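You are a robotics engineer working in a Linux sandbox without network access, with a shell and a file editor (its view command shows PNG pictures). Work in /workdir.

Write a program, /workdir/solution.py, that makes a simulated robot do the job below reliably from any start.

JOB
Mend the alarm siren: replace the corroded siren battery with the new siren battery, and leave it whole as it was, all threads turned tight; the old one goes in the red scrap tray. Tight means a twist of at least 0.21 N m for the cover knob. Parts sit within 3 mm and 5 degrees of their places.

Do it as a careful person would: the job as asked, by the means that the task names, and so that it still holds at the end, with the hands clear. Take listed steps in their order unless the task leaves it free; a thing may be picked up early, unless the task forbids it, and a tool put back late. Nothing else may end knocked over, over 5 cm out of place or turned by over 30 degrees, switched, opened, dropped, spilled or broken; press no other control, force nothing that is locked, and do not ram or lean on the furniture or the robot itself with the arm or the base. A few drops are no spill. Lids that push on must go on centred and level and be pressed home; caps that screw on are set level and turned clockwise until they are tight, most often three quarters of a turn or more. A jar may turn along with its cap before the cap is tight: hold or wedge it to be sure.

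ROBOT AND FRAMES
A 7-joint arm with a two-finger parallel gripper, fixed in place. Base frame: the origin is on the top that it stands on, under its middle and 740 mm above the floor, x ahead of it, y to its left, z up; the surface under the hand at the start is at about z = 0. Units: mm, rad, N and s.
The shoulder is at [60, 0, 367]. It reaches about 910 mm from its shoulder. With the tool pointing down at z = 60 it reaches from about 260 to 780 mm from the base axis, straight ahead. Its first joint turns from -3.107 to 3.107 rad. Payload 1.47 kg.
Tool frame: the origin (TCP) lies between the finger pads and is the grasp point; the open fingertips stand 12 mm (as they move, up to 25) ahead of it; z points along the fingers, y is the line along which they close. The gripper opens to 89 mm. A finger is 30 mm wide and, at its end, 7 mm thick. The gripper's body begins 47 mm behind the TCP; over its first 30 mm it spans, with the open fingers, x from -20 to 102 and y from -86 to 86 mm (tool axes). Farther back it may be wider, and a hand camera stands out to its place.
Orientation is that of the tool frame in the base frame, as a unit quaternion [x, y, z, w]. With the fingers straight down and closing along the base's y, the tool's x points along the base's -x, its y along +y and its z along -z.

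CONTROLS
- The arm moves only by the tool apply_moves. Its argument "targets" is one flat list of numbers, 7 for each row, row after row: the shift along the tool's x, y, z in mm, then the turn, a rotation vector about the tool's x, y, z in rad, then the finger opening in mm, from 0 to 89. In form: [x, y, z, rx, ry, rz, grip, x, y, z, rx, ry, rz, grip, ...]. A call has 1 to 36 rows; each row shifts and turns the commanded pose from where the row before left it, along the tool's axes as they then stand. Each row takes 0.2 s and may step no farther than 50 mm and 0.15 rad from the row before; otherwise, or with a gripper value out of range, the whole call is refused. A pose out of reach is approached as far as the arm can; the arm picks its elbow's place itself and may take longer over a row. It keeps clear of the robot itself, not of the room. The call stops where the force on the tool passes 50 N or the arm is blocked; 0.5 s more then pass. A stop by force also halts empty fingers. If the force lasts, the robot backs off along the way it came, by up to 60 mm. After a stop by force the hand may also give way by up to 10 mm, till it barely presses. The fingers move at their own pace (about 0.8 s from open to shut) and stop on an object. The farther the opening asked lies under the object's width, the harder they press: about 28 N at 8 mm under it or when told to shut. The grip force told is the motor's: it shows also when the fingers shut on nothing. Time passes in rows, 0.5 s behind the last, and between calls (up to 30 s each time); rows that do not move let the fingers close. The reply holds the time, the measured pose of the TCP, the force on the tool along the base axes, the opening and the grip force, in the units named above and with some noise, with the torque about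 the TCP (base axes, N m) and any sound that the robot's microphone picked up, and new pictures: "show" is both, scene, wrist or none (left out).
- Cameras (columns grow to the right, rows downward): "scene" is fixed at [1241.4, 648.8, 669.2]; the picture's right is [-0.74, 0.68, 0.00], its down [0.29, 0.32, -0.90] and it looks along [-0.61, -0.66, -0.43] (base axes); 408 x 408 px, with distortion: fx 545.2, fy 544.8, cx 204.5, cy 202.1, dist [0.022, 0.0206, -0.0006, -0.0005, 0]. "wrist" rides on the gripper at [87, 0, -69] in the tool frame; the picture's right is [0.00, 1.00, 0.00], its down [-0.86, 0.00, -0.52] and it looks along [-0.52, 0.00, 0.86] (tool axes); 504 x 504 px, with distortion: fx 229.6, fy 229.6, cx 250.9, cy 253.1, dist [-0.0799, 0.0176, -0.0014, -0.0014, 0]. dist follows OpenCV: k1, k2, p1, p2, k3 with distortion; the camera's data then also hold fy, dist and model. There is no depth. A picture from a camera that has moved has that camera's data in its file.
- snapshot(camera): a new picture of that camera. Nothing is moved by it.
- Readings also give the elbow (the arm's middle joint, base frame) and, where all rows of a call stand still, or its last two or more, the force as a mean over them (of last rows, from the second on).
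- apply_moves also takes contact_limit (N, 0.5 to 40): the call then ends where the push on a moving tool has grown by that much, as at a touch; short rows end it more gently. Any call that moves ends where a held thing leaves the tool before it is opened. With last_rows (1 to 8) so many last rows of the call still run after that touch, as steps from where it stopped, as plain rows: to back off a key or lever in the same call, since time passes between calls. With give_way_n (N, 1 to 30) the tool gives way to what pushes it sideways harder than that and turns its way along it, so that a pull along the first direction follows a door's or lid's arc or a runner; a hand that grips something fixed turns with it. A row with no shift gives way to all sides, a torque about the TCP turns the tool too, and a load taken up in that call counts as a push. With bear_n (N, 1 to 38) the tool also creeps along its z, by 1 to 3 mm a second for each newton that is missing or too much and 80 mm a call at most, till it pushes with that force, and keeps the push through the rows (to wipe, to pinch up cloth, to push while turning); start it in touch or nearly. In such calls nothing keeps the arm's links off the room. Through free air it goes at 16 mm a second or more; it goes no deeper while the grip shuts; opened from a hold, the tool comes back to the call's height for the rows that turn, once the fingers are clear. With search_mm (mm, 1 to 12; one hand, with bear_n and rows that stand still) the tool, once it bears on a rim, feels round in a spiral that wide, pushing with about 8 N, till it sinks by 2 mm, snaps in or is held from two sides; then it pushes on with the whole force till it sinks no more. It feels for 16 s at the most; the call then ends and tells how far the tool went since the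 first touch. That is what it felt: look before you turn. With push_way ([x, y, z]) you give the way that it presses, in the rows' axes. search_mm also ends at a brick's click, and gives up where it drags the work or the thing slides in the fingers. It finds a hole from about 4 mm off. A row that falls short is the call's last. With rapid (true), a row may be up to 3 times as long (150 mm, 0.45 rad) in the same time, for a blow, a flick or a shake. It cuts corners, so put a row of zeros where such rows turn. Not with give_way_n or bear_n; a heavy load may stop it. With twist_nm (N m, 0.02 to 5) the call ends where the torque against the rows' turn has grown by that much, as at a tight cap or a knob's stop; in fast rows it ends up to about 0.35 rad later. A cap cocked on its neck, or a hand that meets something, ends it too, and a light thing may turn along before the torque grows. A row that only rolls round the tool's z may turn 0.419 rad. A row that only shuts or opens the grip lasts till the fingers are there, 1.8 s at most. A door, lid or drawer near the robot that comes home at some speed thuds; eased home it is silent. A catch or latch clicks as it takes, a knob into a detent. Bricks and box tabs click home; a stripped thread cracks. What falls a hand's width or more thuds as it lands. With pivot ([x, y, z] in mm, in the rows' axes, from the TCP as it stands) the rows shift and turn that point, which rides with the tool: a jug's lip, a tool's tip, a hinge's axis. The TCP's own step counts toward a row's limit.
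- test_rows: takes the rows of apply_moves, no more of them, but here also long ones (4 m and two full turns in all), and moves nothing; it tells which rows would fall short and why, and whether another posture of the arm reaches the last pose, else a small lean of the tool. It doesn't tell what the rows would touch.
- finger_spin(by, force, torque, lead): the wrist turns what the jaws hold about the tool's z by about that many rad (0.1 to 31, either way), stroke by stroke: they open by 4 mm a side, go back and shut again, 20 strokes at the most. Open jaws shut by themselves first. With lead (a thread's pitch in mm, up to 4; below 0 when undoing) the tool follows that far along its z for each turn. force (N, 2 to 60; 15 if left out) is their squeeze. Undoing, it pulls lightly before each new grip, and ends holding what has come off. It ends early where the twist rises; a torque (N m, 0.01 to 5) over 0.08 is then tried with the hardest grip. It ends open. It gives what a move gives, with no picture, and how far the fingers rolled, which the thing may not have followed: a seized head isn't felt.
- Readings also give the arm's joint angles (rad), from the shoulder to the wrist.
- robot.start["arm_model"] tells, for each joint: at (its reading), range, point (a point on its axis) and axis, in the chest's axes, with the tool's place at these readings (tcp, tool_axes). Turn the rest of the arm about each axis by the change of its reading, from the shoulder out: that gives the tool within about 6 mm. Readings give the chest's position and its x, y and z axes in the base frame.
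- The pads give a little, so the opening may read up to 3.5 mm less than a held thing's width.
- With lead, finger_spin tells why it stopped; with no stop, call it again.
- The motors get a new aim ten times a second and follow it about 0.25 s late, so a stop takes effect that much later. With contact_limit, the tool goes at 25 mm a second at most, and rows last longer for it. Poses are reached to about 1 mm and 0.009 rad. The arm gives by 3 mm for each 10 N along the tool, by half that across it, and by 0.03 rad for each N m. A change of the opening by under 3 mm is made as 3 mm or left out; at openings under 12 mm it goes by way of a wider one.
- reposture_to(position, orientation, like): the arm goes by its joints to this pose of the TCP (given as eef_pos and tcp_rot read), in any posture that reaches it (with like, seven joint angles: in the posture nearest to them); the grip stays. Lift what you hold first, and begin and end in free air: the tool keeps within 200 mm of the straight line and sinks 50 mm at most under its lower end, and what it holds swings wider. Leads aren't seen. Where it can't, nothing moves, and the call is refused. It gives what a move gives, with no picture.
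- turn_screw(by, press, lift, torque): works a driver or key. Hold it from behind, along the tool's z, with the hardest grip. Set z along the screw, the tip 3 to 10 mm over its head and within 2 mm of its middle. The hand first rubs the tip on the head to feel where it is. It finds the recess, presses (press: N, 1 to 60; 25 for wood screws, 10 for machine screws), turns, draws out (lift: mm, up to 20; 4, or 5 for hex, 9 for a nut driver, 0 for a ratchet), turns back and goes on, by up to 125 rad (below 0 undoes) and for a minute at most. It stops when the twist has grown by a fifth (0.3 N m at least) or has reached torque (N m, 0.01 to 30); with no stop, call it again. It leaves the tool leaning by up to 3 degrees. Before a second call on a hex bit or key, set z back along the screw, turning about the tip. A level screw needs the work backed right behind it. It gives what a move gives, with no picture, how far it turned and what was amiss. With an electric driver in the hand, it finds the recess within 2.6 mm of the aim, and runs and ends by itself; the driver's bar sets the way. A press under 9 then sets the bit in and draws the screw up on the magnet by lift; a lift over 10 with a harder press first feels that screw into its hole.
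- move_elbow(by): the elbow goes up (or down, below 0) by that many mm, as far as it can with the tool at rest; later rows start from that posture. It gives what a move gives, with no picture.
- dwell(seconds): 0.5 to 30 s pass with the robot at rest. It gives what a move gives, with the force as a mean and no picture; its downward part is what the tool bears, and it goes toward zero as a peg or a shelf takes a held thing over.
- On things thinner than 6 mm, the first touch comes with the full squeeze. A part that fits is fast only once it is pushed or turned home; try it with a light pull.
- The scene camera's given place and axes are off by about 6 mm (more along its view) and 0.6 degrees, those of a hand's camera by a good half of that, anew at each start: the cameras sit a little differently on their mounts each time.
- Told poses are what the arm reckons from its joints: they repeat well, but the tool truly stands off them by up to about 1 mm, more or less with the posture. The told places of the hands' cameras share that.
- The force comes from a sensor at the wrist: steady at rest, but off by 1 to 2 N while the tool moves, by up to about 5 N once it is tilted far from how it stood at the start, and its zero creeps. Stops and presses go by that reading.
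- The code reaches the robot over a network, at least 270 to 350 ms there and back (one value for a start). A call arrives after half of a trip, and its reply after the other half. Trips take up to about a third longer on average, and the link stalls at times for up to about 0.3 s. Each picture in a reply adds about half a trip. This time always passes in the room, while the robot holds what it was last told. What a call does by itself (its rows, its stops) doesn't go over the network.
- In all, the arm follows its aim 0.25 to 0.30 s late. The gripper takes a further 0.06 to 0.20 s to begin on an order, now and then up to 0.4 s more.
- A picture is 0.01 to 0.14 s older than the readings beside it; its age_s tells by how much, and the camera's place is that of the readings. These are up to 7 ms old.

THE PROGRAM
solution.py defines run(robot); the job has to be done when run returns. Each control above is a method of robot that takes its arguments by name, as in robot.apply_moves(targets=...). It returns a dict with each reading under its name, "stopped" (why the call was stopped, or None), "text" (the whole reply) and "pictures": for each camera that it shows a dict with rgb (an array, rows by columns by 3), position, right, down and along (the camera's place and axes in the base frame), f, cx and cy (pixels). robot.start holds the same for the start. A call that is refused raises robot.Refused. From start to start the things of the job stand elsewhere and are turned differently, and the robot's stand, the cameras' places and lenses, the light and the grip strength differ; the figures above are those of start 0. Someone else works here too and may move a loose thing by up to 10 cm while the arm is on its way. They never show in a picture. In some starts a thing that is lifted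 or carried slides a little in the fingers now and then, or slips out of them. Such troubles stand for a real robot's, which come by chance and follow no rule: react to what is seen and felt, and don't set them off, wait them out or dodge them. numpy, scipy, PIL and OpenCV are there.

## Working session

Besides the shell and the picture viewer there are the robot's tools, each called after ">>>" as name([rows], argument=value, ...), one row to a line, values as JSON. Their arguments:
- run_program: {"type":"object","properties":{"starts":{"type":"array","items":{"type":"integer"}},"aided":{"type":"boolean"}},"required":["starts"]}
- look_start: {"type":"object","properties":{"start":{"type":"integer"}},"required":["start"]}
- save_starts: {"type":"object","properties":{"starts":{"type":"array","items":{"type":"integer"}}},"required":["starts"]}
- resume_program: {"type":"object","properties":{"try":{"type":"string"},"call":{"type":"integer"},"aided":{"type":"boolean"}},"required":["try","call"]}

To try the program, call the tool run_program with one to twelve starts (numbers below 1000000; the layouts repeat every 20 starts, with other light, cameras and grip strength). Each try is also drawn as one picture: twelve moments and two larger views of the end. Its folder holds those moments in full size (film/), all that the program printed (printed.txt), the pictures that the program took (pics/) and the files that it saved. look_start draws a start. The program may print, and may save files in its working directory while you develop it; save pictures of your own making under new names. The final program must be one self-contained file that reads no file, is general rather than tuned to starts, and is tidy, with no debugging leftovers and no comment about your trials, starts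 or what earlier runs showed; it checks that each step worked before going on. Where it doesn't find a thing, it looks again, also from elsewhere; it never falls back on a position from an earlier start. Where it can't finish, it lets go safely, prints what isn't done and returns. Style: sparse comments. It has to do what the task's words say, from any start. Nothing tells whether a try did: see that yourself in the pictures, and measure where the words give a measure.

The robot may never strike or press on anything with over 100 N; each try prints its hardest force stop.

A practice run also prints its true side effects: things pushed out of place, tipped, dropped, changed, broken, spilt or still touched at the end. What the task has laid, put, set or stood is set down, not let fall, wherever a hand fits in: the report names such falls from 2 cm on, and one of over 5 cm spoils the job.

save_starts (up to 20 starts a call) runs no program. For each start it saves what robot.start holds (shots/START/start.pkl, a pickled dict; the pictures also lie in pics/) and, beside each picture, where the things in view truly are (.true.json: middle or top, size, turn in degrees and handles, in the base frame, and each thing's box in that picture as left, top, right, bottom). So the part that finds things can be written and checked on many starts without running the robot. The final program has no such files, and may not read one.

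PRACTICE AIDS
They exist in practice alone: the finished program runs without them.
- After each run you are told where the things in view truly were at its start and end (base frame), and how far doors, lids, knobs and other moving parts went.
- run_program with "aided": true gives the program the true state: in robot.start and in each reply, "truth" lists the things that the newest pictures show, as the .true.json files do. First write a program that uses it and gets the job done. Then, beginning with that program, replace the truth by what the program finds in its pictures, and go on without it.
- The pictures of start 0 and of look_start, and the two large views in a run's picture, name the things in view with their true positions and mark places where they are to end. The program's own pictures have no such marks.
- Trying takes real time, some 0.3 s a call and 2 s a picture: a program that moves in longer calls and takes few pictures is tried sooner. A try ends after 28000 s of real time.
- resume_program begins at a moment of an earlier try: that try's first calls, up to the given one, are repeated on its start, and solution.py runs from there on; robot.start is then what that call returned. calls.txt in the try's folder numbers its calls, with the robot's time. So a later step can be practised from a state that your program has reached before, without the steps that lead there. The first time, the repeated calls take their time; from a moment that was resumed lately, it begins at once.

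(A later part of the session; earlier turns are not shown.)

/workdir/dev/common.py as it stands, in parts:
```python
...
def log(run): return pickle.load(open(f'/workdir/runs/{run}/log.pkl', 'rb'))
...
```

```bash
cd /workdir/dev; cat p8_job.py d_tail.py; cat common.py tr.sh t5.py t8.py t9.py
```

```text
def turned(T, count):
    return [T @ flat(0, 0, 0, yaw) for yaw in circle(count)]


def repeat(attempt):
    """Tries a step until it goes through."""
    for _ in range(TRIES - 1):
        try:
            return attempt()
        except Hitch as hitch:
            print(f"Trying again: {hitch}.")
    return attempt()


class Job(Worker):
    def __init__(self, robot):
        super().__init__(robot)
        pictures = robot.start["pictures"]
        self.first_views = [View(pictures["wrist"], self.camera, self.arm.tool, self.arm.width),
                            View(pictures["scene"], Camera(pictures["scene"]))]
        self.holder = None

    def survey(self):
        """Finds the siren, the hand camera's true place, the loose things and the bare table."""
        arm = self.arm
        self.go(at_height(arm.aim, max(arm.aim[2, 3], 330)), grip=OPEN)
        here = arm.tool[:3, 3]
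        T, score = max((locate([view], SIREN) for view in self.first_views), key=lambda fit: fit[1])
        elsewhere = [here] + [carry(flat(0, 0, 0, turn), here) for turn in (0.35, -0.35)]
        for centre in elsewhere if score < 0.25 else [None]:
            if centre is not None:
                T, score = locate(self.look_around([centre], here[2]), SIREN)
            if score >= 0.2:
                break
        else:
            raise Trouble("the siren is nowhere to be seen")
        self.go(arm.over(T[:3, 3], arm.aim[2, 3], yaw_and_lean(arm.aim)[0]))
        views = self.look_around([T[:3, 3]], 290)
        self.camera.balance([view.raw for view in views])
        T = self.calibrate(views, locate(views, SIREN)[0])
        close = self.look_around([carry(T, (x, -10, 0)) for x in (60, -30)], 155)
        self.siren = self.calibrate(views + close, T)
        self.place = {COVER: self.siren @ COVER_SEAT, KNOB: self.siren @ KNOB_SEAT}
        for thing in (NEW, TRAY):
            T, score = locate(views, thing)
            if score > LIKELY:
                self.place[thing] = T
        self.bench = Bench(views + close, self.shapes())
        for thing in (NEW, TRAY):
            if thing not in self.place:
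                self.search(thing)

    def calibrate(self, views, T):
        if T is not None:
            T = refine(views, T, SIREN.parts, RESTING, (8, 5, 3, 2, 2), camera=self.camera)
        if T is None or match(views, T, SIREN.parts) < LIKELY:
            raise Trouble("the siren could not be made out")
        return T

    def pick(self, thing, goals):
        if self.held is not thing:
            self.take(thing, goals)

    def fit(self, thing, goals):
        """Seats a thing in the siren, and checks that it sits there."""
        self.pick(thing, goals)
        goal = self.hover(goals)
        self.set_down(goal, fitted=True)
        miss = inv(goal) @ self.place[thing]
        if np.linalg.norm(miss[:3, 3]) > 3 or (not thing.round and np.linalg.norm(rotvec(miss)) > 0.07):
            raise Hitch(f"the {thing.name} does not sit in its place")

    def park(self, thing):
        shapes = self.shapes(without=thing)
        if thing is KNOB:
            shapes.append(carry(self.free_spot(COVER, 35, shapes), COVER.corners))
        goals = turned(self.free_spot(thing, 75 if thing is KNOB else 35, shapes), 12 if thing is KNOB else 1)
        self.pick(thing, goals)
        self.set_down(self.hover(goals))
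        if self.place[thing][2, 3] > 2:
            raise Hitch(f"the {thing.name} does not stand on the table")

    def knob_height(self):
        """How high the knob stands above the cover on its stud, or None if it is not on the stud."""
        views = [self.view()]
        on_stud = np.array([0.3, 0.3, 10, 0, 0, 0])
        fits = [refine(views, raised(self.siren @ KNOB_SEAT, z), KNOB.parts, on_stud) for z in (0, 6)]
        T = max(fits, key=lambda fit: match(views, fit, KNOB.parts))
        if match(views, T, KNOB.parts) < SURE or apart(T, self.siren @ KNOB_SEAT) > 2.5:
            self.search(KNOB)
            return None
        self.place[KNOB] = T
        return T[2, 3] - KNOB_SEAT[2, 3]

    def grip_for_turning(self):
        seat = self.siren @ KNOB_SEAT
        self.straddle(KNOB, turned(seat, 12))
        self.arm.reach(hang((*seat[:2, 3], self.arm.tool[2, 3] + 1), yaw_of(self.arm.aim)))

    def unscrew(self):
        arm = self.arm
        self.grip_for_turning()
        for _ in range(5):
            arm.spin(by=-28, force=20, lead=-1.0)
            if arm.stopped:
                break
        if "come off" in arm.stopped and abs(arm.width - KNOB.width) < 4:
            self.grasped(KNOB, arm.tool @ FINGERS_DOWN @ pose(-KNOB.grip))
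            return
        self.release(KNOB)
        height = self.knob_height()
        if height is not None and height < 7:
            raise Hitch("the knob is still on its thread")

    def inspect_holder(self):
        """Looks at the old battery, and notes which way round it sits."""
        self.place[OLD] = self.siren @ HOLDER
        grip = self.choose_grip(OLD, [self.place[OLD]])
        self.travel(at_height(self.place[OLD] @ grip, 130), OLD.opening)
        self.see(OLD, self.view())
        found = self.place[OLD]
        self.holder = min(turned(self.siren @ HOLDER, 2), key=lambda T: abs(wrap(yaw_of(T) - yaw_of(found))))
        if apart(found, self.holder) > 4:
            self.holder = flat(*found[:2, 3], HOLDER[2, 3], yaw_of(found))

    def tray_goals(self):
        at = self.place[TRAY][:3, 3]
        bearing = self.arm.bearing(at)
        nearer = np.clip(self.arm.radius(at) - 700, 0, 12)
        return turned(flat(*at[:2], TRAY_FLOOR, bearing) @ flat(-nearer, 0), 2 if nearer else 8)

    def in_tray(self):
        T = inv(self.place[TRAY]) @ self.place[OLD]
        corners = carry(T, OLD.corners)
        return np.all(np.abs(corners[:, :2]) < (60, 75)) and corners[:, 2].min() < TRAY_FLOOR + 4

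    def scrap(self):
        self.pick(OLD, self.tray_goals())
        for _ in range(TRIES):
            expected = self.place[TRAY]
            goal = self.hover(self.tray_goals())
            if self.see(TRAY, self.view_past_load()) and apart(expected, self.place[TRAY]) < 5:
                break
        self.set_down(goal)
        self.see(TRAY, self.view())
        if not self.in_tray():
            raise Hitch("the corroded battery is not in the tray")

    def screw_on(self):
        arm = self.arm
        if self.held or apart(self.place[KNOB], self.siren @ KNOB_SEAT) > 3:
            self.fit(KNOB, turned(self.siren @ KNOB_START, 12))
        self.grip_for_turning()
        tight = False
        for _ in range(5):
            if arm.tool[2, 3] < KNOB_SEAT[2, 3] + KNOB.grip[2] + 2:
                arm.to_height(KNOB_SEAT[2, 3] + KNOB.grip[2] + 3)
            arm.spin(by=31, force=20, lead=1.0, torque=TIGHT)
            tight = "torque asked" in arm.stopped
            if tight and arm.reply["fingers rolled"] < 1:
                break
        self.release(KNOB)
        height = self.knob_height()
        if tight and height is not None and height < 2:
            return
        if height is not None:
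            self.unscrew()
            self.park(KNOB)
        raise Hitch("the knob did not screw down tight")

    def check_all(self):
        views = self.look_around([carry(self.siren, (-100, -40, 0))], 250)
        if match(views, refine(views, self.siren, SIREN.parts, RESTING / 30), SIREN.parts) < LIKELY:
            raise Trouble("the siren does not look whole")
        for thing in (TRAY, OLD):
            if not self.follow(thing, views):
                self.search(thing)
        if not self.in_tray():
            repeat(self.scrap)

    def let_go(self):
        """Sets down whatever is held, and takes the hand clear."""
        try:
            if self.held:
                repeat(lambda: self.park(self.held))
        except Trouble:
            if self.held:
                self.arm.to_height(20, step=4, contact_limit=4)
                self.arm.fingers(self.held.opening)
        self.arm.to_height(max(self.arm.tool[2, 3], 250))


def run(robot):
    job = Job(robot)
    steps = [("find the siren", job.survey),
             ("unscrew the knob", job.unscrew),
             ("put the knob aside", lambda: job.park(KNOB)),
             ("put the cover aside", lambda: job.park(COVER)),
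             ("find the corroded battery", job.inspect_holder),
             ("put the corroded battery in the tray", job.scrap),
             ("fit the new battery", lambda: job.fit(NEW, [job.holder])),
             ("fit the cover", lambda: job.fit(COVER, [job.siren @ COVER_SEAT])),
             ("screw the knob on tight", job.screw_on),
             ("check the result", job.check_all)]
    try:
        while steps:
            repeat(steps[0][1])
            steps.pop(0)
        print("The siren is mended, and the corroded battery is in the scrap tray.")
    except (Trouble, robot.Refused) as trouble:
        print(f"Stopped: {trouble}. Not done: {', '.join(name for name, _ in steps)}.")
    job.let_go()


import pickle as _pk, sys as _sys, traceback as _tb
_LOG = open('trace.txt', 'w')
def _say(*a): print(*a, file=_LOG, flush=True)
def _fmt(T): return 'None' if T is None else '(%.1f %.1f %.1f y%.1f t%.1f)' % (*T[:3, 3], math.degrees(yaw_of(T)), math.degrees(tilt_of(T)))
class Spy:
    def __init__(s, robot):
        s._r = robot; s.start = robot.start; s.Refused = robot.Refused; s.log = [('start', {}, robot.start)]
    def __getattr__(s, name):
        f = getattr(s._r, name)
        def call(**kw):
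            fr = _sys._getframe(1); names = []
            while fr and fr.f_code.co_name != 'run':
                if fr.f_code.co_name not in ('send', 'move', 'repeat', '<lambda>', 'picture', 'view', 'inner', '_run', 'pick', 'to_height'): names.append(fr.f_code.co_name)
                fr = fr.f_back
            tag = '.'.join(names[::-1])
            rep = f(**kw); s.log.append((tag, dict(kw, call=name), rep))
            if 'eef_pos' in rep:
                R = Rotation.from_quat(rep['tcp_rot']).as_matrix()
                o = {k: v for k, v in kw.items() if k != 'targets' and v != 'none'}
                tr = ' '.join('%s%s/%d/%d' % (t['name'][:3], [int(v) for v in t['centre']], t['yaw'], t['tilt']) for t in rep.get('truth', []) if 'centre' in t and t['name'] != 'leaflet') if kw.get('show') else ''
                _say(len(s.log) - 1, tag, 't%.0f' % rep['time_s'], rep['eef_pos'], 'yaw%.1f' % math.degrees(math.atan2(R[1, 0], R[0, 0])), R[:2, 2].round(3).tolist(), 'F', rep['force'], 'Tz', rep['torque'][2], 'w', rep['gripper_width'], 'j7', rep['joint angles'][6], o or '', rep.get('fingers rolled', ''), (rep['stopped'] or '')[:110], '|', tr, *[l for l in rep['text'].split('\n') if l.startswith(('sound', 'heard'))])
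            return rep
        return call
def _wrap(cls, name, after):
    f = getattr(cls, name)
    def inner(self, *a, **k):
        r = f(self, *a, **k); after(self, r, *a, **k); return r
    setattr(cls, name, inner)
_last = [0]
_match = match
def match(*a):
    _last[0] = _match(*a); return _last[0]
_wrap(Worker, 'follow', lambda s, r, th, v: _say('   follow', th.name, r, 'm%.2f' % _last[0], 'f%.2f' % filled(v, s.place[th], th.parts[:1]), _fmt(s.place[th])))
_wrap(Worker, 'search', lambda s, r, th: (_say('   SEARCH', th.name, _fmt(s.place[th])), print('search', th.name, _fmt(s.place[th]))))
_wrap(Worker, 'check_hold', lambda s, r: _say('   hold', s.held.name, s.hold[:3, 3].round(1), 'yaw%.1f' % math.degrees(yaw_of(s.hold)), s.hold[:2, 2].round(3), 'm%.2f' % _match([View(s.arm.reply['pictures']['wrist'], s.camera, s.arm.tool, s.arm.width)], s.arm.tool @ s.hold, s.held.in_hand), _fmt(s.arm.tool @ s.hold)))
_wrap(Worker, 'lower', lambda s, r, g, f: _say('   lowered', s.held.name, 'gap%.1f' % s.gap(g), 'off%.1f' % apart(s.arm.tool @ s.hold, g)))
_wrap(Job, 'calibrate', lambda s, r, v, T: _say('   calibrate', _fmt(r), 'm%.2f' % _last[0], s.camera.mount[:3, 3].round(2)))
_wrap(Job, 'survey', lambda s, r: _say('   survey', {t.name: _fmt(T) for t, T in s.place.items()}))
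_wrap(Job, 'knob_height', lambda s, r: (_say('   knob height', r), print('knob height', r)))
_wrap(Arm, 'feel_in', lambda s, r: print('feel_in', s.tool[:3, 3].round(1)))
def _probe(s, r):
    if 'truth' not in s.arm.reply: return
    a = s.arm; s.grip_for_turning(); a.fingers(0); out = []
    for k in range(9):
        a.send([a.aim @ pose(turn=(0, 0, -0.008))] * 2); out.append(a.reply['torque'][2])
    print('undo torque', out, 'grip', a.reply['finger_force']); s.release(KNOB)
_wrap(Job, 'check_all', _probe)
_run = run
def run(robot):
    r = Spy(robot)
    try: _run(r)
    except Exception: _tb.print_exc(file=_sys.stdout)
    finally: _pk.dump(r.log, open('log.pkl', 'wb'))
import pickle, sys, os, math, numpy as np, cv2
np.set_printoptions(precision=2, suppress=True, linewidth=220)
def load(*parts):
    g = {}
    exec(compile(''.join(open('/workdir/dev/' + p + '.py').read() for p in parts), 'parts', 'exec'), g)
    return g
def log(run): return pickle.load(open(f'/workdir/runs/{run}/log.pkl', 'rb'))
def truths(L):
    T = {}; out = []
    for tag, kw, r in L:
        T = dict(T)
        for t in r.get('truth', []): T[t['name']] = t
        out.append(T)
    return out
def sheet(ims, cols, name='a', scale=1.0):
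    ims = [np.clip(i, 0, 255).astype(np.uint8) for i in ims]
    h = max(i.shape[0] for i in ims); w = max(i.shape[1] for i in ims)
    M = np.zeros((h * ((len(ims) + cols - 1) // cols), w * cols, 3), np.uint8)
    for k, i in enumerate(ims): M[h * (k // cols):h * (k // cols) + i.shape[0], w * (k % cols):w * (k % cols) + i.shape[1]] = i
    if scale != 1: M = cv2.resize(M, None, fx=scale, fy=scale, interpolation=cv2.INTER_AREA if scale < 1 else cv2.INTER_CUBIC)
    cv2.imwrite(f'/workdir/pics/{name}.png', M[..., ::-1])
#!/bin/sh
# usage: tr.sh run from to
awk -v a="$2" -v b="$3" '/^[0-9]/{n=$1} n>=a && n<=b' /workdir/runs/$1/trace.txt | sed "s/Tz [-0-9.]* //; s/{'show': 'wrist'}//; s/j7 [-0-9.]* //; s/: the force on the tool changed.*|/ TOUCH |/; s/'contact_limit': /cl/" | grep -v "\.reach " | cut -c1-${4:-175}
from common import *
L = log(sys.argv[1]); 
idx=[i for i,(t,k,r) in enumerate(L) if 'wrist' in r.get('pictures',{})]
print([(i,L[i][0]) for i in idx])
sel=[int(a) for a in sys.argv[2:]]
ims=[]
for i in sel:
    im=L[i][2]['pictures']['wrist']['rgb'].copy(); cv2.putText(im,'%d %s'%(i,L[i][0]),(5,495),0,0.5,(255,255,0),1); ims.append(im)
if ims: sheet(ims,4,scale=0.75)
from common import *
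import time
globals().update(load('clean'))
def tool(r): return pose(r['eef_pos'], Rotation.from_quat(r['tcp_rot']).as_rotvec())
N={'cover knob':KNOB,'siren cover':COVER,'corroded siren battery':OLD,'new siren battery':NEW}
def tp(T,n):
    t=T[n]; U=flat(*t['centre'][:2],t['foot_top_z'][0],math.radians(t['yaw']))
    return U@flat(0,-2,0,math.pi/2) if 'battery' in n else U
def err(U,V):
    d=inv(U)@V; return '%s %5.1f'%(d[:3,3].round(1),math.degrees(yaw_of(d)))
def setup(run):
    L=log(run); TT=truths(L); cam=Camera(L[0][2]['pictures']['wrist'],tool(L[0][2]))
    cam.balance([r['pictures']['wrist']['rgb'] for tg,k,r in L if tg=='survey' and 'wrist' in r['pictures']])
    V={i:View(r['pictures']['wrist'],cam,tool(r),r['gripper_width']) for i,(tg,k,r) in enumerate(L) if 'wrist' in r['pictures']}
    sv=[V[i] for i in V if L[i][0]=='survey']; cv=[V[i] for i in V if L[i][0]=='calib']
    S,m=locate(sv,SIREN); S0=at_height(tp(TT[0],'siren cover'),0)
    S2=refine(sv+cv,S,SIREN.parts,RESTING,(8,5,3,2,2),camera=cam)
    print(run,'siren',err(S0,S),'m%.2f'%m,'->',err(S0,S2),'m%.2f'%match(sv+cv,S2,SIREN.parts),cam.mount[:3,3])
    return L,TT,cam,V,sv,cv,S2
if __name__=='__main__':
  for run in sys.argv[1:]:
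    L,TT,cam,V,sv,cv,S=setup(run)
    t0=time.time(); B,m=locate(sv,NEW); print(' new',err(tp(TT[9],'new siren battery'),B),'m%.2f'%m)
    B,m=locate(sv,TRAY); t=TT[9]['scrap']; print(' tray',err(flat(*t['top'][:2],0,math.radians(t['yaw'])),B),'m%.2f'%m,time.time()-t0)
    for i,v in V.items():
        tg=L[i][0]; k,_,n=tg.partition(' ')
        if n not in N: continue
        th=N[n]; U=tp(TT[i],n)
        if k in('look','left'):
            sl=RESTING*(1,1,1,1,1,th.turns>1)
            W=refine([v],U@flat(2,-1.5,0,0.03),th.parts,sl)
            print('  ',i,tg[:16].ljust(16),'z%3d'%v.tool[2,3],err(U,W),'m%.2f'%match([v],W,th.parts),'f%.2f'%filled([v],W,th.parts),'marks',[round(filled([v],W@flat(0,0,0,a),[th.mark]),2) for a in (0,math.pi)] if th.mark else '')
from t8 import *
def overlay(v,T,parts,zoom=3,span=2,size=130):
    c=v.project(carry(T,parts[0].corners).mean(0)); im=cv2.resize(v.rgb,None,fx=zoom,fy=zoom,interpolation=cv2.INTER_CUBIC)
    f=lambda u: tuple(np.round((u+.5)*zoom-.5).astype(int).tolist())
    for p in parts:
        for u in v.outline(T,p.corners,3)[1]: cv2.circle(im,f(u),1,(0,0,255),-1)
        for u in v.edges(T,p,span)[1]: cv2.circle(im,f(u),1,(255,255,0),-1)
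    x,y=np.clip(np.round((c-size/2)*zoom).astype(int),0,(504-size)*zoom)
    return im[y:y+size*zoom,x:x+size*zoom]
if __name__=='__main__':
    ims=[]
    for run,idx in (('012_start6',(44,49,59,61,66,78)),('012_start3',(49,51,62,67,76,78))):
        L,TT,cam,V,sv,cv,S=setup(run)
        for i in idx:
            n=L[i][0].partition(' ')[2]; th=N[n]; ims.append(overlay(V[i],tp(TT[i],n),th.parts,span=4,size=160))
    sheet(ims,4,scale=0.85)
```

```bash
cd /workdir/dev; ./tr.sh 016_start7 22 70 200; ls /workdir/runs | tail -20; python3 t5.py 016_start7
```

```text
22 unscrew.grip_for_turning.straddle t52 [387.6, -259.3, 144.5] yaw-29.9 [0.002, 0.001] F [0.2, -0.5, 0.0] w 52.0    | new[679, -276, 22]/-118/0 sir[450, -260, 59]/180/0 cov[388, -260, 85]/180/0 red[6
   follow cover knob True m1.00 f0.88 (387.5 -259.5 76.0 y-179.9 t0.0)
24 unscrew.grip_for_turning.straddle t55 [387.6, -260.0, 103.3] yaw-29.9 [0.002, 0.001] F [0.4, -0.3, -0.2] w 52.0 {cl5}   | 
25 unscrew.grip_for_turning.straddle t56 [387.4, -259.6, 103.2] yaw-29.9 [0.002, 0.001] F [0.5, -0.5, -0.2] w 52.0    | new[679, -276, 22]/-118/0 sir[450, -260, 59]/180/0 cov[388, -260, 85]/180/0 red[
   follow cover knob True m0.98 f0.87 (386.8 -259.6 76.0 y-179.9 t0.0)
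27 unscrew.spin t126 [387.2, -259.4, 106.4] yaw160.4 [0.003, 0.006] F [0.1, -0.7, -0.3] w 45.6 {'by': -28, 'force': 20, 'lead': -1.0} -15.882  | 
28 unscrew.spin t201 [387.6, -259.3, 108.8] yaw160.9 [-0.004, -0.001] F [0.2, -1.0, -0.2] w 44.8 {'by': -28, 'force': 20, 'lead': -1.0} -15.708  | 
29 unscrew.spin t245 [386.9, -259.4, 115.8] yaw161.4 [0.002, 0.002] F [0.3, -0.5, -0.5] w 29.6 {'by': -28, 'force': 20, 'lead': -1.0} -9.425 it has come off its thread and is still held | 
30 park.hover.travel.go t247 [386.8, -259.1, 134.5] yaw161.4 [0.002, 0.002] F [0.3, -0.6, -0.8] w 29.6 {cl12}   | 
31 park.hover.travel.go t253 [236.7, -295.5, 134.6] yaw-53.1 [0.0, -0.0] F [0.5, -0.9, -0.3] w 0.0   stopped in row 28: the held thing left the tool; the commanded pose is now the measured one |  hear
32 park.hover.travel.go.check_grip t255 [237.4, -294.7, 200.1] yaw-52.9 [0.002, -0.001] F [0.5, -0.7, -0.1] w 0.0    | 
33 park.hover.travel.go.check_grip.search.look_around.travel.go t259 [236.7, -295.2, 199.9] yaw75.9 [0.0, 0.003] F [0.3, -0.5, -0.4] w 88.8    | 
34 park.hover.travel.go.check_grip.search.look_around.view_past_load t260 [236.7, -295.2, 200.0] yaw75.7 [0.0, 0.003] F [0.3, -0.5, -0.4] w 88.8    | new[679, -276, 22]/-118/0 sir[450, -260, 59]/180/0
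35 park.hover.travel.go.check_grip.search.look_around.travel.go t264 [236.3, -295.5, 200.1] yaw-14.4 [0.0, -0.0] F [0.2, -0.8, -0.2] w 88.8    | 
36 park.hover.travel.go.check_grip.search.look_around.view_past_load t265 [236.3, -295.5, 200.1] yaw-14.4 [0.0, -0.0] F [0.3, -0.7, -0.2] w 88.8    | new[679, -276, 22]/-118/0 sir[450, -260, 59]/180/0
37 park.hover.travel.go.check_grip.search.look_around.travel.go t268 [236.8, -295.5, 199.9] yaw-104.3 [0.0, 0.0] F [0.7, -0.5, -0.2] w 88.8    | 
38 park.hover.travel.go.check_grip.search.look_around.view_past_load t270 [237.0, -295.7, 199.9] yaw-104.1 [0.0, 0.0] F [0.6, -0.6, -0.3] w 88.8    | new[679, -276, 22]/-118/0 sir[450, -260, 59]/180/0
39 park.hover.travel.go.check_grip.search.look_around.travel.go t273 [236.5, -296.0, 199.7] yaw166.0 [0.002, -0.0] F [0.6, -0.7, -0.3] w 88.8    | 
40 park.hover.travel.go.check_grip.search.look_around.view_past_load t274 [236.6, -296.0, 199.6] yaw166.0 [0.002, -0.002] F [0.5, -0.6, -0.3] w 88.8    | new[679, -276, 22]/-118/0 sir[450, -260, 59]/1
41 park.hover.travel.go.check_grip.search.look_around.travel.go t277 [449.6, -258.6, 290.4] yaw-168.6 [0.0, 0.0] F [0.4, -0.6, -0.4] w 88.8    | 
42 park.hover.travel.go.check_grip.search.look_around.view_past_load t278 [449.2, -258.5, 290.0] yaw-168.6 [0.0, 0.0] F [0.2, -0.6, -0.3] w 88.8    | new[679, -276, 22]/-118/0 sir[450, -260, 59]/180/0
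43 park.hover.travel.go.check_grip.search.look_around.travel.go t282 [449.7, -258.9, 290.3] yaw-78.6 [0.002, -0.001] F [0.7, -0.9, -0.4] w 88.8    | 
44 park.hover.travel.go.check_grip.search.look_around.view_past_load t283 [449.4, -259.1, 290.2] yaw-78.7 [0.0, -0.0] F [0.6, -0.9, -0.4] w 88.8    | new[679, -276, 22]/-118/0 sir[450, -260, 59]/180/0
45 park.hover.travel.go.check_grip.search.look_around.travel.go t287 [449.4, -259.3, 290.1] yaw11.4 [-0.002, -0.002] F [0.1, -0.5, -0.1] w 88.8    | 
46 park.hover.travel.go.check_grip.search.look_around.view_past_load t288 [449.3, -259.1, 290.1] yaw11.4 [0.0, 0.0] F [0.3, -0.7, -0.4] w 88.8    | new[679, -276, 22]/-118/0 sir[450, -260, 59]/180/0 c
47 park.hover.travel.go.check_grip.search.look_around.travel.go t291 [449.5, -258.8, 289.8] yaw101.4 [-0.004, -0.005] F [0.2, -0.8, -0.1] w 88.8    | 
48 park.hover.travel.go.check_grip.search.look_around.view_past_load t293 [449.4, -258.9, 289.7] yaw101.2 [-0.003, -0.003] F [0.2, -0.9, -0.1] w 88.8    | new[679, -276, 22]/-118/0 sir[450, -260, 59]/
49 park.hover.travel.go.check_grip.search.look_around.travel.go t296 [649.3, -109.9, 290.5] yaw124.5 [0.001, 0.002] F [0.2, -0.5, -0.4] w 88.8    | 
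50 park.hover.travel.go.check_grip.search.look_around.view_past_load t298 [649.5, -108.5, 290.5] yaw124.5 [0.001, 0.002] F [0.3, -0.8, -0.2] w 88.8    | new[679, -276, 22]/-118/0 sir[450, -260, 59]/18
51 park.hover.travel.go.check_grip.search.look_around.travel.go t302 [649.5, -109.3, 290.4] yaw34.6 [0.0, 0.0] F [0.3, -0.6, -0.3] w 88.8    | 
52 park.hover.travel.go.check_grip.search.look_around.view_past_load t303 [649.4, -109.2, 290.4] yaw34.6 [0.0, 0.0] F [0.2, -0.6, -0.2] w 88.8    | new[679, -276, 22]/-118/0 sir[450, -260, 59]/180/0 c
53 park.hover.travel.go.check_grip.search.look_around.travel.go t307 [649.8, -109.0, 290.9] yaw-55.7 [-0.001, -0.002] F [0.7, -0.2, 0.0] w 88.8    | 
54 park.hover.travel.go.check_grip.search.look_around.view_past_load t308 [649.6, -108.8, 290.5] yaw-55.5 [-0.004, 0.0] F [0.4, -0.5, -0.3] w 88.8    | new[679, -276, 22]/-118/0 sir[450, -260, 59]/180
55 park.hover.travel.go.check_grip.search.look_around.travel.go t311 [649.1, -109.1, 290.3] yaw-145.6 [-0.003, 0.001] F [0.3, -0.4, -0.6] w 88.8    | 
56 park.hover.travel.go.check_grip.search.look_around.view_past_load t312 [649.1, -109.1, 290.2] yaw-145.6 [-0.003, 0.001] F [0.5, -0.8, -0.2] w 88.8    | new[679, -276, 22]/-118/0 sir[450, -260, 59]/
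57 park.hover.travel.go.check_grip.search.look_around.travel.go t315 [449.3, -39.8, 290.1] yaw-140.7 [0.004, -0.001] F [0.7, -0.5, 0.0] w 88.8    | 
58 park.hover.travel.go.check_grip.search.look_around.view_past_load t316 [449.4, -39.9, 290.1] yaw-140.7 [0.004, 0.001] F [0.7, -0.5, -0.1] w 88.8    | new[679, -276, 22]/-118/0 sir[450, -260, 59]/18
59 park.hover.travel.go.check_grip.search.look_around.travel.go t320 [449.0, -39.6, 289.7] yaw-50.6 [-0.001, 0.003] F [0.2, -0.7, -0.3] w 88.8    | 
60 park.hover.travel.go.check_grip.search.look_around.view_past_load t321 [449.0, -39.5, 289.7] yaw-50.6 [-0.001, 0.003] F [0.3, -0.6, -0.4] w 88.8    | new[679, -276, 22]/-118/0 sir[450, -260, 59]/18
61 park.hover.travel.go.check_grip.search.look_around.travel.go t325 [449.1, -40.1, 290.3] yaw39.3 [0.001, 0.003] F [-0.5, -0.8, -0.8] w 88.8    | 
62 park.hover.travel.go.check_grip.search.look_around.view_past_load t326 [449.6, -40.0, 290.5] yaw39.2 [-0.001, 0.002] F [0.1, -0.9, -0.4] w 88.8    | new[679, -276, 22]/-118/0 sir[450, -260, 59]/180
63 park.hover.travel.go.check_grip.search.look_around.travel.go t330 [449.0, -39.5, 289.8] yaw129.4 [-0.002, 0.001] F [0.8, -0.5, -0.4] w 88.8    | 
64 park.hover.travel.go.check_grip.search.look_around.view_past_load t331 [449.1, -39.7, 290.0] yaw129.2 [-0.002, 0.001] F [0.8, -0.5, -0.5] w 88.8    | new[679, -276, 22]/-118/0 sir[450, -260, 59]/18
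65 let_go t332 [449.0, -39.7, 290.0] yaw129.2 [-0.002, 0.001] F [0.8, -0.5, -0.4] w 88.8    | 
006_start0
007_start0
008_start0
009_start0
010_start0
011_start0
012_start1
012_start3
012_start5
012_start6
013_start2
014_start2
015_start2
016_start10
016_start11
016_start4
016_start7
016_start8
016_start9
017_start2
[(0, 'start'), (4, 'survey.look_around.view_past_load'), (6, 'survey.look_around.view_past_load'), (8, 'survey.look_around.view_past_load'), (10, 'survey.look_around.view_past_load'), (12, 'survey.look_around.view_past_load'), (14, 'survey.look_around.view_past_load'), (16, 'survey.look_around.view_past_load'), (18, 'survey.look_around.view_past_load'), (20, 'unscrew.grip_for_turning.straddle'), (22, 'unscrew.grip_for_turning.straddle'), (25, 'unscrew.grip_for_turning.straddle'), (34, 'park.hover.travel.go.check_grip.search.look_around.view_past_load'), (36, 'park.hover.travel.go.check_grip.search.look_around.view_past_load'), (38, 'park.hover.travel.go.check_grip.search.look_around.view_past_load'), (40, 'park.hover.travel.go.check_grip.search.look_around.view_past_load'), (42, 'park.hover.travel.go.check_grip.search.look_around.view_past_load'), (44, 'park.hover.travel.go.check_grip.search.look_around.view_past_load'), (46, 'park.hover.travel.go.check_grip.search.look_around.view_past_load'), (48, 'park.hover.travel.go.check_grip.search.look_around.view_past_load'), (50, 'park.hover.travel.go.check_grip.search.look_around.view_past_load'), (52, 'park.hover.travel.go.check_grip.search.look_around.view_past_load'), (54, 'park.hover.travel.go.check_grip.search.look_around.view_past_load'), (56, 'park.hover.travel.go.check_grip.search.look_around.view_past_load'), (58, 'park.hover.travel.go.check_grip.search.look_around.view_past_load'), (60, 'park.hover.travel.go.check_grip.search.look_around.view_past_load'),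 (62, 'park.hover.travel.go.check_grip.search.look_around.view_past_load'), (64, 'park.hover.travel.go.check_grip.search.look_around.view_past_load')]
```

```bash
cd /workdir/dev; grep -n "Trying\|search\|feel\|knob h" /workdir/runs/016_start{8,11}/printed.txt; grep -n "scrap" /workdir/runs/016_start11/trace.txt | head -3; ./tr.sh 016_start11 80 135 230 | grep -v "^   follow"
```

```text
/workdir/runs/016_start8/printed.txt:1:knob height -0.5188335229621259
/workdir/runs/016_start8/printed.txt:2:search corroded battery (439.8 -505.8 47.6 y160.8 t9.4)
/workdir/runs/016_start8/printed.txt:3:search corroded battery (40.3 -116.9 3.6 y12.2 t0.0)
/workdir/runs/016_start8/printed.txt:4:search corroded battery (358.9 -337.3 11.9 y90.6 t10.5)
/workdir/runs/016_start8/printed.txt:5:search corroded battery (414.1 -496.8 53.7 y-1.1 t26.9)
/workdir/runs/016_start8/printed.txt:6:search corroded battery (426.0 -490.9 65.9 y-177.1 t13.4)
/workdir/runs/016_start8/printed.txt:7:search corroded battery (426.7 -492.2 65.3 y3.4 t11.1)
/workdir/runs/016_start8/printed.txt:8:search corroded battery (426.5 -491.2 63.2 y0.7 t17.9)
/workdir/runs/016_start8/printed.txt:9:Trying again: the fingers did not get around the corroded battery.
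/workdir/runs/016_start8/printed.txt:10:search corroded battery (4.9 -102.1 3.6 y53.0 t9.0)
/workdir/runs/016_start8/printed.txt:11:search corroded battery (353.9 -334.4 24.8 y82.4 t0.0)
/workdir/runs/016_start8/printed.txt:12:search corroded battery (407.8 -502.2 48.8 y-7.6 t20.4)
/workdir/runs/016_start8/printed.txt:13:Trying again: the hand met something on its way.
/workdir/runs/016_start8/printed.txt:14:search corroded battery (764.2 -299.5 5.3 y-18.9 t0.0)
/workdir/runs/016_start8/printed.txt:15:search corroded battery (765.0 -299.3 5.0 y-26.0 t0.0)
/workdir/runs/016_start11/printed.txt:1:Trying again: the corroded battery did not come down on its place.
/workdir/runs/016_start11/printed.txt:2:Trying again: the corroded battery did not come down on its place.
/workdir/runs/016_start11/printed.txt:3:search corroded battery (687.2 -301.7 4.2 y-25.0 t0.0)
/workdir/runs/016_start11/printed.txt:4:feel_in [ 405.1 -310.9   59.6]
/workdir/runs/016_start11/printed.txt:5:knob height -1.6904582691803398
/workdir/runs/016_start11/printed.txt:6:search corroded battery (686.0 -305.4 3.9 y-25.4 t0.0)
21:   survey {'siren cover': '(350.7 -310.5 16.0 y-179.9 t0.0)', 'cover knob': '(288.7 -310.7 76.0 y-179.9 t0.0)', 'new battery': '(573.9 -327.0 0.0 y-141.0 t0.0)', 'scrap tray': '(690.7 -310.1 -0.0 y0.2 t0.0)'}
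86:68 scrap.take.straddle.travel.go t340 [405.4, -311.0, 164.9] yaw-89.6 [0.0, -0.003] F [-0.1, -0.4, 0.0] Tz 0.0 w 49.6 j7 0.272    | 
87:69 scrap.take.straddle t341 [405.4, -311.2, 164.7] yaw-89.5 [0.0, -0.003] F [0.1, -0.3, -0.2] Tz -0.01 w 49.6 j7 0.272 {'show': 'wrist'}   | new[571, -328, 22]/130/0 sir[392, -79, 43]/180/0 cov[136, -332, 9]/113/0 cor[405, -312, 38]/180/0 red[690, -310, 15]/180/0
80 scrap.view_past_load t363 [678.7, -307.4, 106.9] yaw-28.0 [-0.0, -0.002] F [-0.3, -0.3, -1.4] w 29.9    | new[571, -328, 22]/130/0 sir[392, -79, 43]/180/0 cov[136, -332, 9]/113/0 cor[680, -309, 86]/-118/0 red[690, -310, 15]/180
81 scrap.set_down.lower.go t365 [679.1, -306.5, 102.2] yaw-28.0 [-0.0, -0.002] F [-0.3, -0.2, -1.7] w 29.9 {cl6}   | 
86 scrap.set_down.lower.check_hold t370 [681.9, -306.3, 88.8] yaw-27.5 [0.006, -0.008] F [-0.3, -0.2, -1.9] w 29.9    | new[571, -328, 22]/130/0 sir[392, -79, 43]/180/0 cov[136, -332, 9]/113/0 cor[683, -307, 68]/-117/1 red[690, -3
   hold corroded battery [ 0.2  0.  42.8] yaw0.0 [-0. -0.] m0.55 (682.4 -306.7 46.0 y-27.6 t0.6)
91 scrap.set_down.lower t378 [683.6, -302.5, 61.9] yaw-27.0 [0.013, -0.013] F [-0.5, -0.3, -1.7] w 29.9 {cl4}   | 
92 scrap.set_down.lower.go t380 [684.5, -302.5, 92.5] yaw-27.0 [0.013, -0.013] F [-0.4, -0.3, -2.2] w 29.9    | 
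93 scrap.hover.travel.go t381 [685.1, -302.7, 94.0] yaw-26.5 [0.008, -0.008] F [-0.2, -0.1, -1.8] w 29.9    | 
94 scrap.hover.check_hold t382 [685.0, -303.0, 94.0] yaw-26.5 [0.008, -0.008] F [-0.3, -0.3, -1.9] w 29.9    | new[571, -328, 22]/130/0 sir[392, -79, 43]/180/0 cov[136, -332, 9]/113/0 cor[687, -304, 73]/-116/1 red[690, -310, 15]/1
   hold corroded battery [ 0.2  0.  42.8] yaw0.0 [-0. -0.] m0.52 (685.5 -303.4 51.2 y-26.5 t0.7)
95 scrap.view_past_load t383 [685.1, -303.0, 94.1] yaw-26.5 [0.008, -0.008] F [-0.2, -0.2, -1.7] w 29.9    | new[571, -328, 22]/130/0 sir[392, -79, 43]/180/0 cov[136, -332, 9]/113/0 cor[687, -304, 73]/-116/1 red[690, -310, 15]/180
96 scrap.set_down.lower.go t384 [685.3, -303.1, 90.8] yaw-26.5 [0.006, -0.008] F [-0.5, -0.3, -1.8] w 29.9 {cl6}   | 
101 scrap.set_down.lower.check_hold t390 [686.0, -303.4, 80.1] yaw-26.0 [0.013, -0.013] F [-0.5, -0.3, -1.8] w 29.9    | new[571, -328, 22]/130/0 sir[392, -79, 43]/180/0 cov[136, -332, 9]/113/0 cor[688, -305, 60]/-116/1 red[690, -
   hold corroded battery [ 0.2  0.  42.9] yaw0.0 [-0. -0.] m0.55 (686.8 -304.1 37.2 y-26.0 t1.1)
106 scrap.set_down.lower t400 [686.8, -301.1, 47.4] yaw-25.5 [0.019, -0.017] F [-0.6, -0.2, -0.4] w 29.9 {cl4}  stopped in row 18 TOUCH | 
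107 scrap.set_down.lower.go t401 [686.3, -301.4, 77.0] yaw-25.5 [0.019, -0.017] F [-0.6, -0.4, -2.0] w 29.9    | 
108 scrap.hover.travel.go t402 [686.3, -301.5, 93.3] yaw-25.5 [0.021, -0.017] F [-0.3, -0.2, -1.7] w 29.9 {cl12}   | 
109 scrap.hover.travel.go t404 [687.2, -303.2, 93.4] yaw-25.7 [0.018, -0.004] F [-0.3, -0.2, -1.9] w 29.9    | 
110 scrap.hover.check_hold t405 [687.2, -303.6, 93.6] yaw-25.7 [0.017, -0.008] F [-0.5, -0.2, -1.8] w 29.9    | new[571, -328, 22]/130/0 sir[392, -79, 43]/180/0 cov[136, -332, 9]/113/0 cor[689, -305, 69]/-116/1 red[690, -310, 15]/
   hold corroded battery [ 0.2  0.  47.1] yaw0.0 [-0.  0.] m0.49 (688.2 -304.1 46.5 y-25.7 t1.1)
111 scrap.view_past_load t406 [687.2, -303.6, 93.7] yaw-25.7 [0.017, -0.008] F [-0.4, -0.2, -1.8] w 29.9    | new[571, -328, 22]/130/0 sir[392, -79, 43]/180/0 cov[136, -332, 9]/113/0 cor[689, -305, 69]/-116/1 red[690, -310, 15]/18
112 scrap.set_down.lower.go t408 [687.3, -303.6, 91.8] yaw-25.7 [0.017, -0.008] F [-0.4, -0.4, -1.8] w 29.9 {cl6}   | 
117 scrap.set_down.lower.check_hold t414 [685.8, -304.8, 80.5] yaw-25.7 [0.024, -0.014] F [-0.5, -0.3, -1.8] w 29.9    | new[571, -328, 22]/130/0 sir[392, -79, 43]/180/0 cov[136, -332, 9]/113/0 cor[688, -306, 56]/-115/1 red[690, -
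   hold corroded battery [ 0.2  0.  47.1] yaw0.0 [-0.  0.] m0.49 (687.1 -305.5 33.4 y-25.7 t1.6)
122 scrap.set_down.lower t422 [685.7, -304.8, 51.3] yaw-25.7 [0.024, -0.012] F [-0.6, -0.5, 0.1] w 29.9 {cl4}  stopped in row 15 TOUCH | 
   lowered corroded battery gap-0.6 off3.4
123 scrap.set_down.release.fingers t424 [685.7, -304.8, 51.3] yaw-25.7 [0.024, -0.012] F [-0.4, -0.5, -0.2] w 50.5    | 
124 scrap.set_down.release.go t425 [684.5, -303.2, 96.6] yaw-25.7 [0.024, -0.012] F [-0.3, -0.2, -0.4] w 50.5    | 
125 scrap.set_down t426 [684.7, -303.4, 96.6] yaw-25.7 [0.024, -0.012] F [-0.3, -0.3, -0.3] w 50.5    | new[571, -328, 22]/130/0 sir[392, -79, 43]/180/0 cov[136, -332, 9]/113/0 cor[687, -306, 26]/-116/0 red[690, -310, 15]/180/0
126 scrap.set_down.see.search.look_around.travel.go t431 [652.3, -290.0, 200.0] yaw108.8 [0.004, -0.008] F [-0.2, -0.4, -0.4] w 88.7    | 
127 scrap.set_down.see.search.look_around.view_past_load t432 [652.4, -290.0, 199.9] yaw108.7 [0.004, -0.008] F [-0.2, -0.3, -0.5] w 88.7    | new[571, -328, 22]/130/0 sir[392, -79, 43]/180/0 cov[136, -332, 9]/113/0 cor[687, -306,
128 scrap.set_down.see.search.look_around.travel.go t435 [652.5, -290.5, 199.7] yaw18.6 [-0.004, -0.001] F [-0.3, -0.4, -0.3] w 88.7    | 
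129 scrap.set_down.see.search.look_around.view_past_load t436 [652.5, -290.5, 199.7] yaw18.8 [-0.004, -0.001] F [-0.2, -0.4, -0.3] w 88.7    | new[571, -328, 22]/130/0 sir[392, -79, 43]/180/0 cov[136, -332, 9]/113/0 cor[687, -306,
130 scrap.set_down.see.search.look_around.travel.go t440 [652.0, -290.9, 199.7] yaw-71.0 [0.0, -0.003] F [-0.2, -0.3, -0.5] w 88.7    | 
131 scrap.set_down.see.search.look_around.view_past_load t441 [652.1, -290.7, 199.6] yaw-70.9 [0.002, -0.001] F [-0.1, -0.2, -0.6] w 88.7    | new[571, -328, 22]/130/0 sir[392, -79, 43]/180/0 cov[136, -332, 9]/113/0 cor[687, -306,
132 scrap.set_down.see.search.look_around.travel.go t445 [652.1, -290.4, 199.5] yaw-161.1 [-0.002, -0.002] F [-0.1, -0.4, -0.4] w 88.7    | 
133 scrap.set_down.see.search.look_around.view_past_load t446 [652.0, -290.5, 199.6] yaw-161.0 [-0.002, -0.002] F [0.0, -0.4, -0.4] w 88.7    | new[571, -328, 22]/130/0 sir[392, -79, 43]/180/0 cov[136, -332, 9]/113/0 cor[687, -306
   SEARCH corroded battery (687.2 -301.7 4.2 y-25.0 t0.0)
134 scrap t449 [652.0, -290.5, 199.6] yaw-160.9 [-0.004, -0.003] F [-0.1, -0.3, -0.3] w 88.7    | new[571, -328, 22]/130/0 sir[392, -79, 43]/180/0 cov[136, -332, 9]/113/0 cor[687, -306, 26]/-116/0 red[690, -310, 15]/180/0
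135 fit.take.straddle.travel.go t450 [574.0, -326.3, 164.8] yaw-140.8 [0.005, -0.002] F [-0.5, -0.4, -0.5] w 49.9    | 
```

```bash
cd /workdir/dev; cat > t20.py <<'E'
from common import *
L=log('016_start11')
print(L[0][2]['arm_model'])
for i in list(range(76,93))+[106,122]:
    t,k,r=L[i]; rows=np.array(k.get('targets',[0]*7)).reshape(-1,7)
    print(i,t[-28:],r['eef_pos'],r['joint angles'],r['elbow'],len(rows),rows[:,:3].sum(0).round(1), '%.1f'%(r['time_s']-L[i-1][2]['time_s']))
print(L[81][2]['text'])
E
python3 t20.py
```

```text
{'at': [-1.6146, -0.23841, 0.06318, 2.30331, 0.0178, 1.0739, 1.58284], 'range': [[-3.05433, 3.05433], [-2.02458, 2.05949], [-3.05433, 3.05433], [-0.05236, 3.15905], [-3.05433, 3.05433], [-1.65806, 3.10669], [-3.05433, 3.05433]], 'point': [[60.0, 0.0, 0.0], [60.0, 0.0, 0.0], [63.0, 69.1, 284.7], [64.1, 18.1, 297.1], [68.7, -320.1, 202.8], [68.7, -320.1, 202.8], [69.5, -396.3, 105.9]], 'axis': [[0.0, 0.0, 1.0], [0.999, -0.0437, 0.0], [0.0103, 0.2359, 0.9717], [0.9997, 0.0177, -0.0149], [0.0085, -0.8801, -0.4746], [1.0, 0.0092, 0.0008], [0.0008, -0.0024, -1.0]], 'slides': [False, False, False, False, False, False, False], 'tcp': [69.6, -396.7, -43.8], 'tool_axes': [[-1.0, 0.0028, -0.0008], [0.0028, 1.0, -0.0024], [0.0008, -0.0024, -1.0]]}
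76 scrap.hover.travel.go [405.2, -310.3, 107.9] [-2.798, -0.789, 2.053, 2.187, 1.021, 0.831, 0.148] [288.1, 32.2, 555.8] 2 [  0.    0.  -49.1] 2.8
77 scrap.hover.travel.go [676.9, -307.5, 108.0] [-3.058, -1.59, 1.574, 0.99, 1.592, 1.557, -0.408] [355.9, -28.0, 361.1] 12 [ 129.4 -234.9   -0.1] 3.8
78 scrap.hover.travel.go [678.8, -307.2, 106.8] [-3.063, -1.593, 1.574, 0.972, 1.587, 1.553, -0.405] [355.8, -29.0, 360.1] 1 [10.2 -4.1 11.1] 1.1
79 scrap.hover.check_hold [678.7, -307.4, 106.9] [-3.063, -1.593, 1.574, 0.972, 1.587, 1.553, -0.405] [355.8, -29.0, 360.1] 1 [0. 0. 0.] 1.1
80 scrap.view_past_load [678.7, -307.4, 106.9] [-3.063, -1.593, 1.574, 0.972, 1.587, 1.553, -0.405] [355.8, -29.0, 360.1] 1 [0. 0. 0.] 1.4
81 scrap.set_down.lower.go [679.1, -306.5, 102.2] [-3.063, -1.6, 1.578, 0.97, 1.588, 1.546, -0.403] [355.9, -28.9, 358.1] 2 [ 8.7 -2.9 35.9] 1.4
82 scrap.set_down.lower.reach [679.9, -306.0, 97.7] [-3.053, -1.635, 1.531, 0.986, 1.648, 1.559, -0.415] [356.1, -26.1, 350.0] 1 [ 8.8 -2.2 33.3] 1.1
83 scrap.set_down.lower.reach [680.4, -305.8, 94.9] [-3.056, -1.639, 1.534, 0.979, 1.648, 1.553, -0.412] [356.0, -27.0, 348.9] 1 [ 7.2 -1.2 26. ] 1.1
84 scrap.set_down.lower.reach [680.4, -306.3, 92.1] [-3.058, -1.642, 1.536, 0.976, 1.649, 1.55, -0.41] [356.1, -27.9, 347.9] 1 [ 6.9 -0.9 23.5] 1.2
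85 scrap.set_down.lower.reach [681.9, -306.2, 89.0] [-3.063, -1.646, 1.538, 0.965, 1.651, 1.545, -0.405] [356.1, -29.1, 346.8] 1 [ 6.7 -1.3 21. ] 1.1
86 ap.set_down.lower.check_hold [681.9, -306.3, 88.8] [-3.063, -1.646, 1.539, 0.965, 1.651, 1.545, -0.405] [356.1, -29.1, 346.8] 1 [ 0. -0. -0.] 1.1
87 scrap.set_down.lower.reach [681.7, -306.1, 88.5] [-3.063, -1.646, 1.539, 0.963, 1.651, 1.543, -0.405] [356.0, -29.0, 346.0] 1 [ 6.2 -0.6 22.2] 1.4
88 scrap.set_down.lower.reach [681.7, -306.0, 84.9] [-3.063, -1.651, 1.543, 0.963, 1.653, 1.539, -0.405] [355.2, -29.3, 345.0] 1 [ 5.8 -0.6 19.5] 1.2
89 scrap.set_down.lower.reach [681.8, -306.1, 83.5] [-3.063, -1.653, 1.543, 0.962, 1.655, 1.536, -0.405] [355.1, -29.8, 344.1] 1 [ 5.9 -0.5 16.3] 1.1
90 scrap.set_down.lower.reach [683.1, -304.6, 80.7] [-3.067, -1.656, 1.546, 0.953, 1.655, 1.532, -0.398] [355.2, -30.0, 342.9] 1 [ 5.8 -0.5 15. ] 1.1
91 scrap.set_down.lower [683.6, -302.5, 61.9] [-3.058, -1.712, 1.508, 0.962, 1.724, 1.524, -0.403] [354.1, -28.0, 329.0] 21 [-0.4 -0.2 41.9] 3.1
92 scrap.set_down.lower.go [684.5, -302.5, 92.5] [-3.049, -1.665, 1.492, 0.977, 1.695, 1.566, -0.41] [356.0, -25.0, 343.0] 2 [  0.5   0.2 -30. ] 1.3
106 scrap.set_down.lower [686.8, -301.1, 47.4] [-3.061, -1.703, 1.576, 0.942, 1.679, 1.464, -0.422] [353.9, -29.2, 327.8] 18 [-0.6 -0.2 34. ] 4.6
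122 scrap.set_down.lower [685.7, -304.8, 51.3] [-3.07, -1.688, 1.592, 0.942, 1.662, 1.463, -0.429] [354.0, -30.9, 332.0] 16 [-0.9 -0.1 31.5] 3.9
time_s: 364.7
eef_pos: [679.1, -306.5, 102.2]
tcp_rot: [0.97, -0.242, 0.0, 0.001]
force: [-0.3, -0.2, -1.7]
torque: [0.03, -0.05, -0.01]
gripper_width: 29.9
finger_force: 27.4
joint angles: [-3.063, -1.6, 1.578, 0.97, 1.588, 1.546, -0.403]
elbow: [355.9, -28.9, 358.1]
out of reach, approached as far as the arm can: row 1 (row 1: joint 1 at its end (1 is at the shoulder); short by 14.0 mm and 0.017 rad)
joints allow a turn about the tool's z of: [3.316, -2.618]
chest position: [-0.1, 0.1, 367.1]
chest axes: [[1.0, 0.0, 0.0], [0.0, 1.0, 0.0], [0.0, 0.0, 1.0]]
```

```bash
cd /workdir/dev; cat > t21.py <<'E'
from common import *
import glob
def swivel(r):
    S=np.array([60,0,367.]); E=np.array(r['elbow'])
    from scipy.spatial.transform import Rotation
    R=Rotation.from_quat(r['tcp_rot']).as_matrix(); P=np.array(r['eef_pos'])-R[:,2]*247
    n=(P-S)/np.linalg.norm(P-S); up=np.array([0,0,1.]); up-=n*(up@n); up/=np.linalg.norm(up); e=(E-S); e-=n*(e@n)
    return math.degrees(math.atan2(e@np.cross(up,n),e@up))
for run in sys.argv[1:]:
    L=log(run); last=None; out=[]
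    for i,(t,k,r) in enumerate(L):
        if 'elbow' not in r: continue
        key=t.split('.')[0]
        if key!=last or i%25==0: out.append('%d:%s %d/%.1f'%(i,key[:4],swivel(r),r['joint angles'][0]))
        last=key
    print(run,' '.join(out))
    print('   short:',[(i,[l for l in r['text'].split('\n') if 'out of reach' in l][0][50:130]) for i,(t,k,r) in enumerate(L) if 'out of reach' in r.get('text','')][:4])
E
python3 t21.py 013_start2 016_start{4,7,8,9,10,11}
```

```text
013_start2 0:star 0/-0.7 1:surv 0/-0.7 19:unsc -8/-0.4 25:unsc 6/-0.4 30:park 0/-0.8 50:park -2/-0.7 64:insp 2/-0.6 66:scra 0/-0.6 75:scra 0/-0.7 87:fit 2/-0.2 100:fit 4/-0.7 125:fit 0/-0.5 137:scre -5/-1.0 150:scre 0/-0.5 173:chec -10/0.2 175:chec -20/0.5 189:let_ -19/1.7
   short: []
016_start4 0:star 1/-0.9 1:surv 1/-0.9 19:unsc -26/-0.3 25:unsc -12/-0.1 30:park -28/-0.2 50:park -1/-0.0 64:insp -1/-0.2 66:scra -4/-0.3 75:scra 6/-0.2 93:fit 1/-0.3 100:fit 0/-0.5 125:fit -1/-1.0 146:scre 0/-1.0 150:scre -14/-0.8 175:scre 4/-1.4 184:chec 6/-0.9 200:_pro 16/1.6 220:let_ 23/1.6
   short: []
016_start7 0:star 1/-1.3 1:surv 2/-1.3 19:unsc 0/-0.7 25:unsc 0/-0.7 30:park -20/-1.7 50:park -64/-1.0 65:let_ 4/-0.4
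   short: []
016_start8 0:star 56/-1.8 1:surv 55/-1.8 19:unsc 43/-2.6 25:unsc 45/-2.8 31:park 35/-2.8 50:park 49/-2.8 63:insp 62/-2.7 65:scra 62/-2.7 75:scra 71/-3.0 86:fit 65/-2.8 100:fit 46/-2.9 125:fit 50/-2.7 130:scre 52/-2.6 150:scre 50/-2.6 167:chec 58/-2.6 175:chec 38/-3.1 200:chec 110/-2.4 225:chec 73/-3.1 250:chec 73/-2.6 275:chec 71/-3.1 300:chec -17/-2.0 325:chec -14/-1.7 350:chec -14/-0.5 367:_pro -8/-1.4 375:_pro -13/-1.3 387:let_ -1/-1.4
   short: [(183, 'w 10 (row 10: joint 1 at its end (1 is at the shoulder); short by 9.0 mm and 0.0'), (184, 'w 1 (row 1: joint 1 at its end (1 is at the shoulder); short by 9.0 mm and 0.052'), (186, 'w 1 (row 1: joint 1 at its end (1 is at the shoulder); short by 8.0 mm and 0.07 '), (189, 'w 1 (row 1: joint 1 at its end (1 is at the shoulder); short by 42.0 mm and 0.05')]
016_start9 0:star -45/1.5 1:surv -45/1.5 19:unsc -43/0.7 25:unsc -46/0.8 33:park -55/0.7 50:park -34/1.2 64:insp -14/1.8 66:scra -12/1.7 75:scra -40/2.4 88:fit -33/1.9 100:fit -19/1.8 125:fit -30/1.3 128:scre -15/-0.2 150:scre 9/0.2 166:chec 15/0.5 174:_pro 1/-0.2 175:_pro 1/-0.2 197:let_ -11/-0.1
   short: []
016_start10 0:star 5/-0.9 1:surv 5/-0.9 19:unsc 23/-1.9 25:unsc 28/-2.0 33:park 18/-2.1 50:park 38/-1.9 75:park 8/-1.2 84:insp 43/-2.0 86:scra 41/-1.9 100:scra 44/-2.4 115:fit 24/-1.8 125:fit 21/-2.3 150:fit -23/-0.6 159:scre 7/-1.0 175:scre -22/-0.7 194:chec 12/0.8 200:chec -3/0.2 202:_pro 1/0.3 222:let_ 0/0.3
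   short: []
016_start11 0:star 0/-1.6 1:surv 0/-1.6 19:unsc 0/-0.9 25:unsc 0/-0.9 32:park -16/-2.1 50:park -17/-1.6 66:insp 37/-2.8 68:scra 35/-2.7 75:scra 43/-2.9 100:scra 95/-3.1 125:scra 92/-3.0 135:fit 91/-2.8 150:fit 96/-2.6 175:fit 84/-2.6 176:scre 84/-2.9 200:scre 85/-2.6 211:chec 51/-2.4 225:chec 71/-2.9 227:_pro 45/-2.5 247:let_ 45/-2.4
   short: [(77, 'w 12 (row 12: joint 1 at its end (1 is at the shoulder); short by 11.0 mm and 0.'), (78, 'w 1 (row 1: joint 1 at its end (1 is at the shoulder); short by 14.0 mm and 0.03'), (81, 'w 1 (row 1: joint 1 at its end (1 is at the shoulder); short by 14.0 mm and 0.01'), (82, 'w 1 (row 1: joint 1 at its end (1 is at the shoulder); short by 30.0 mm and 0.01')]
```

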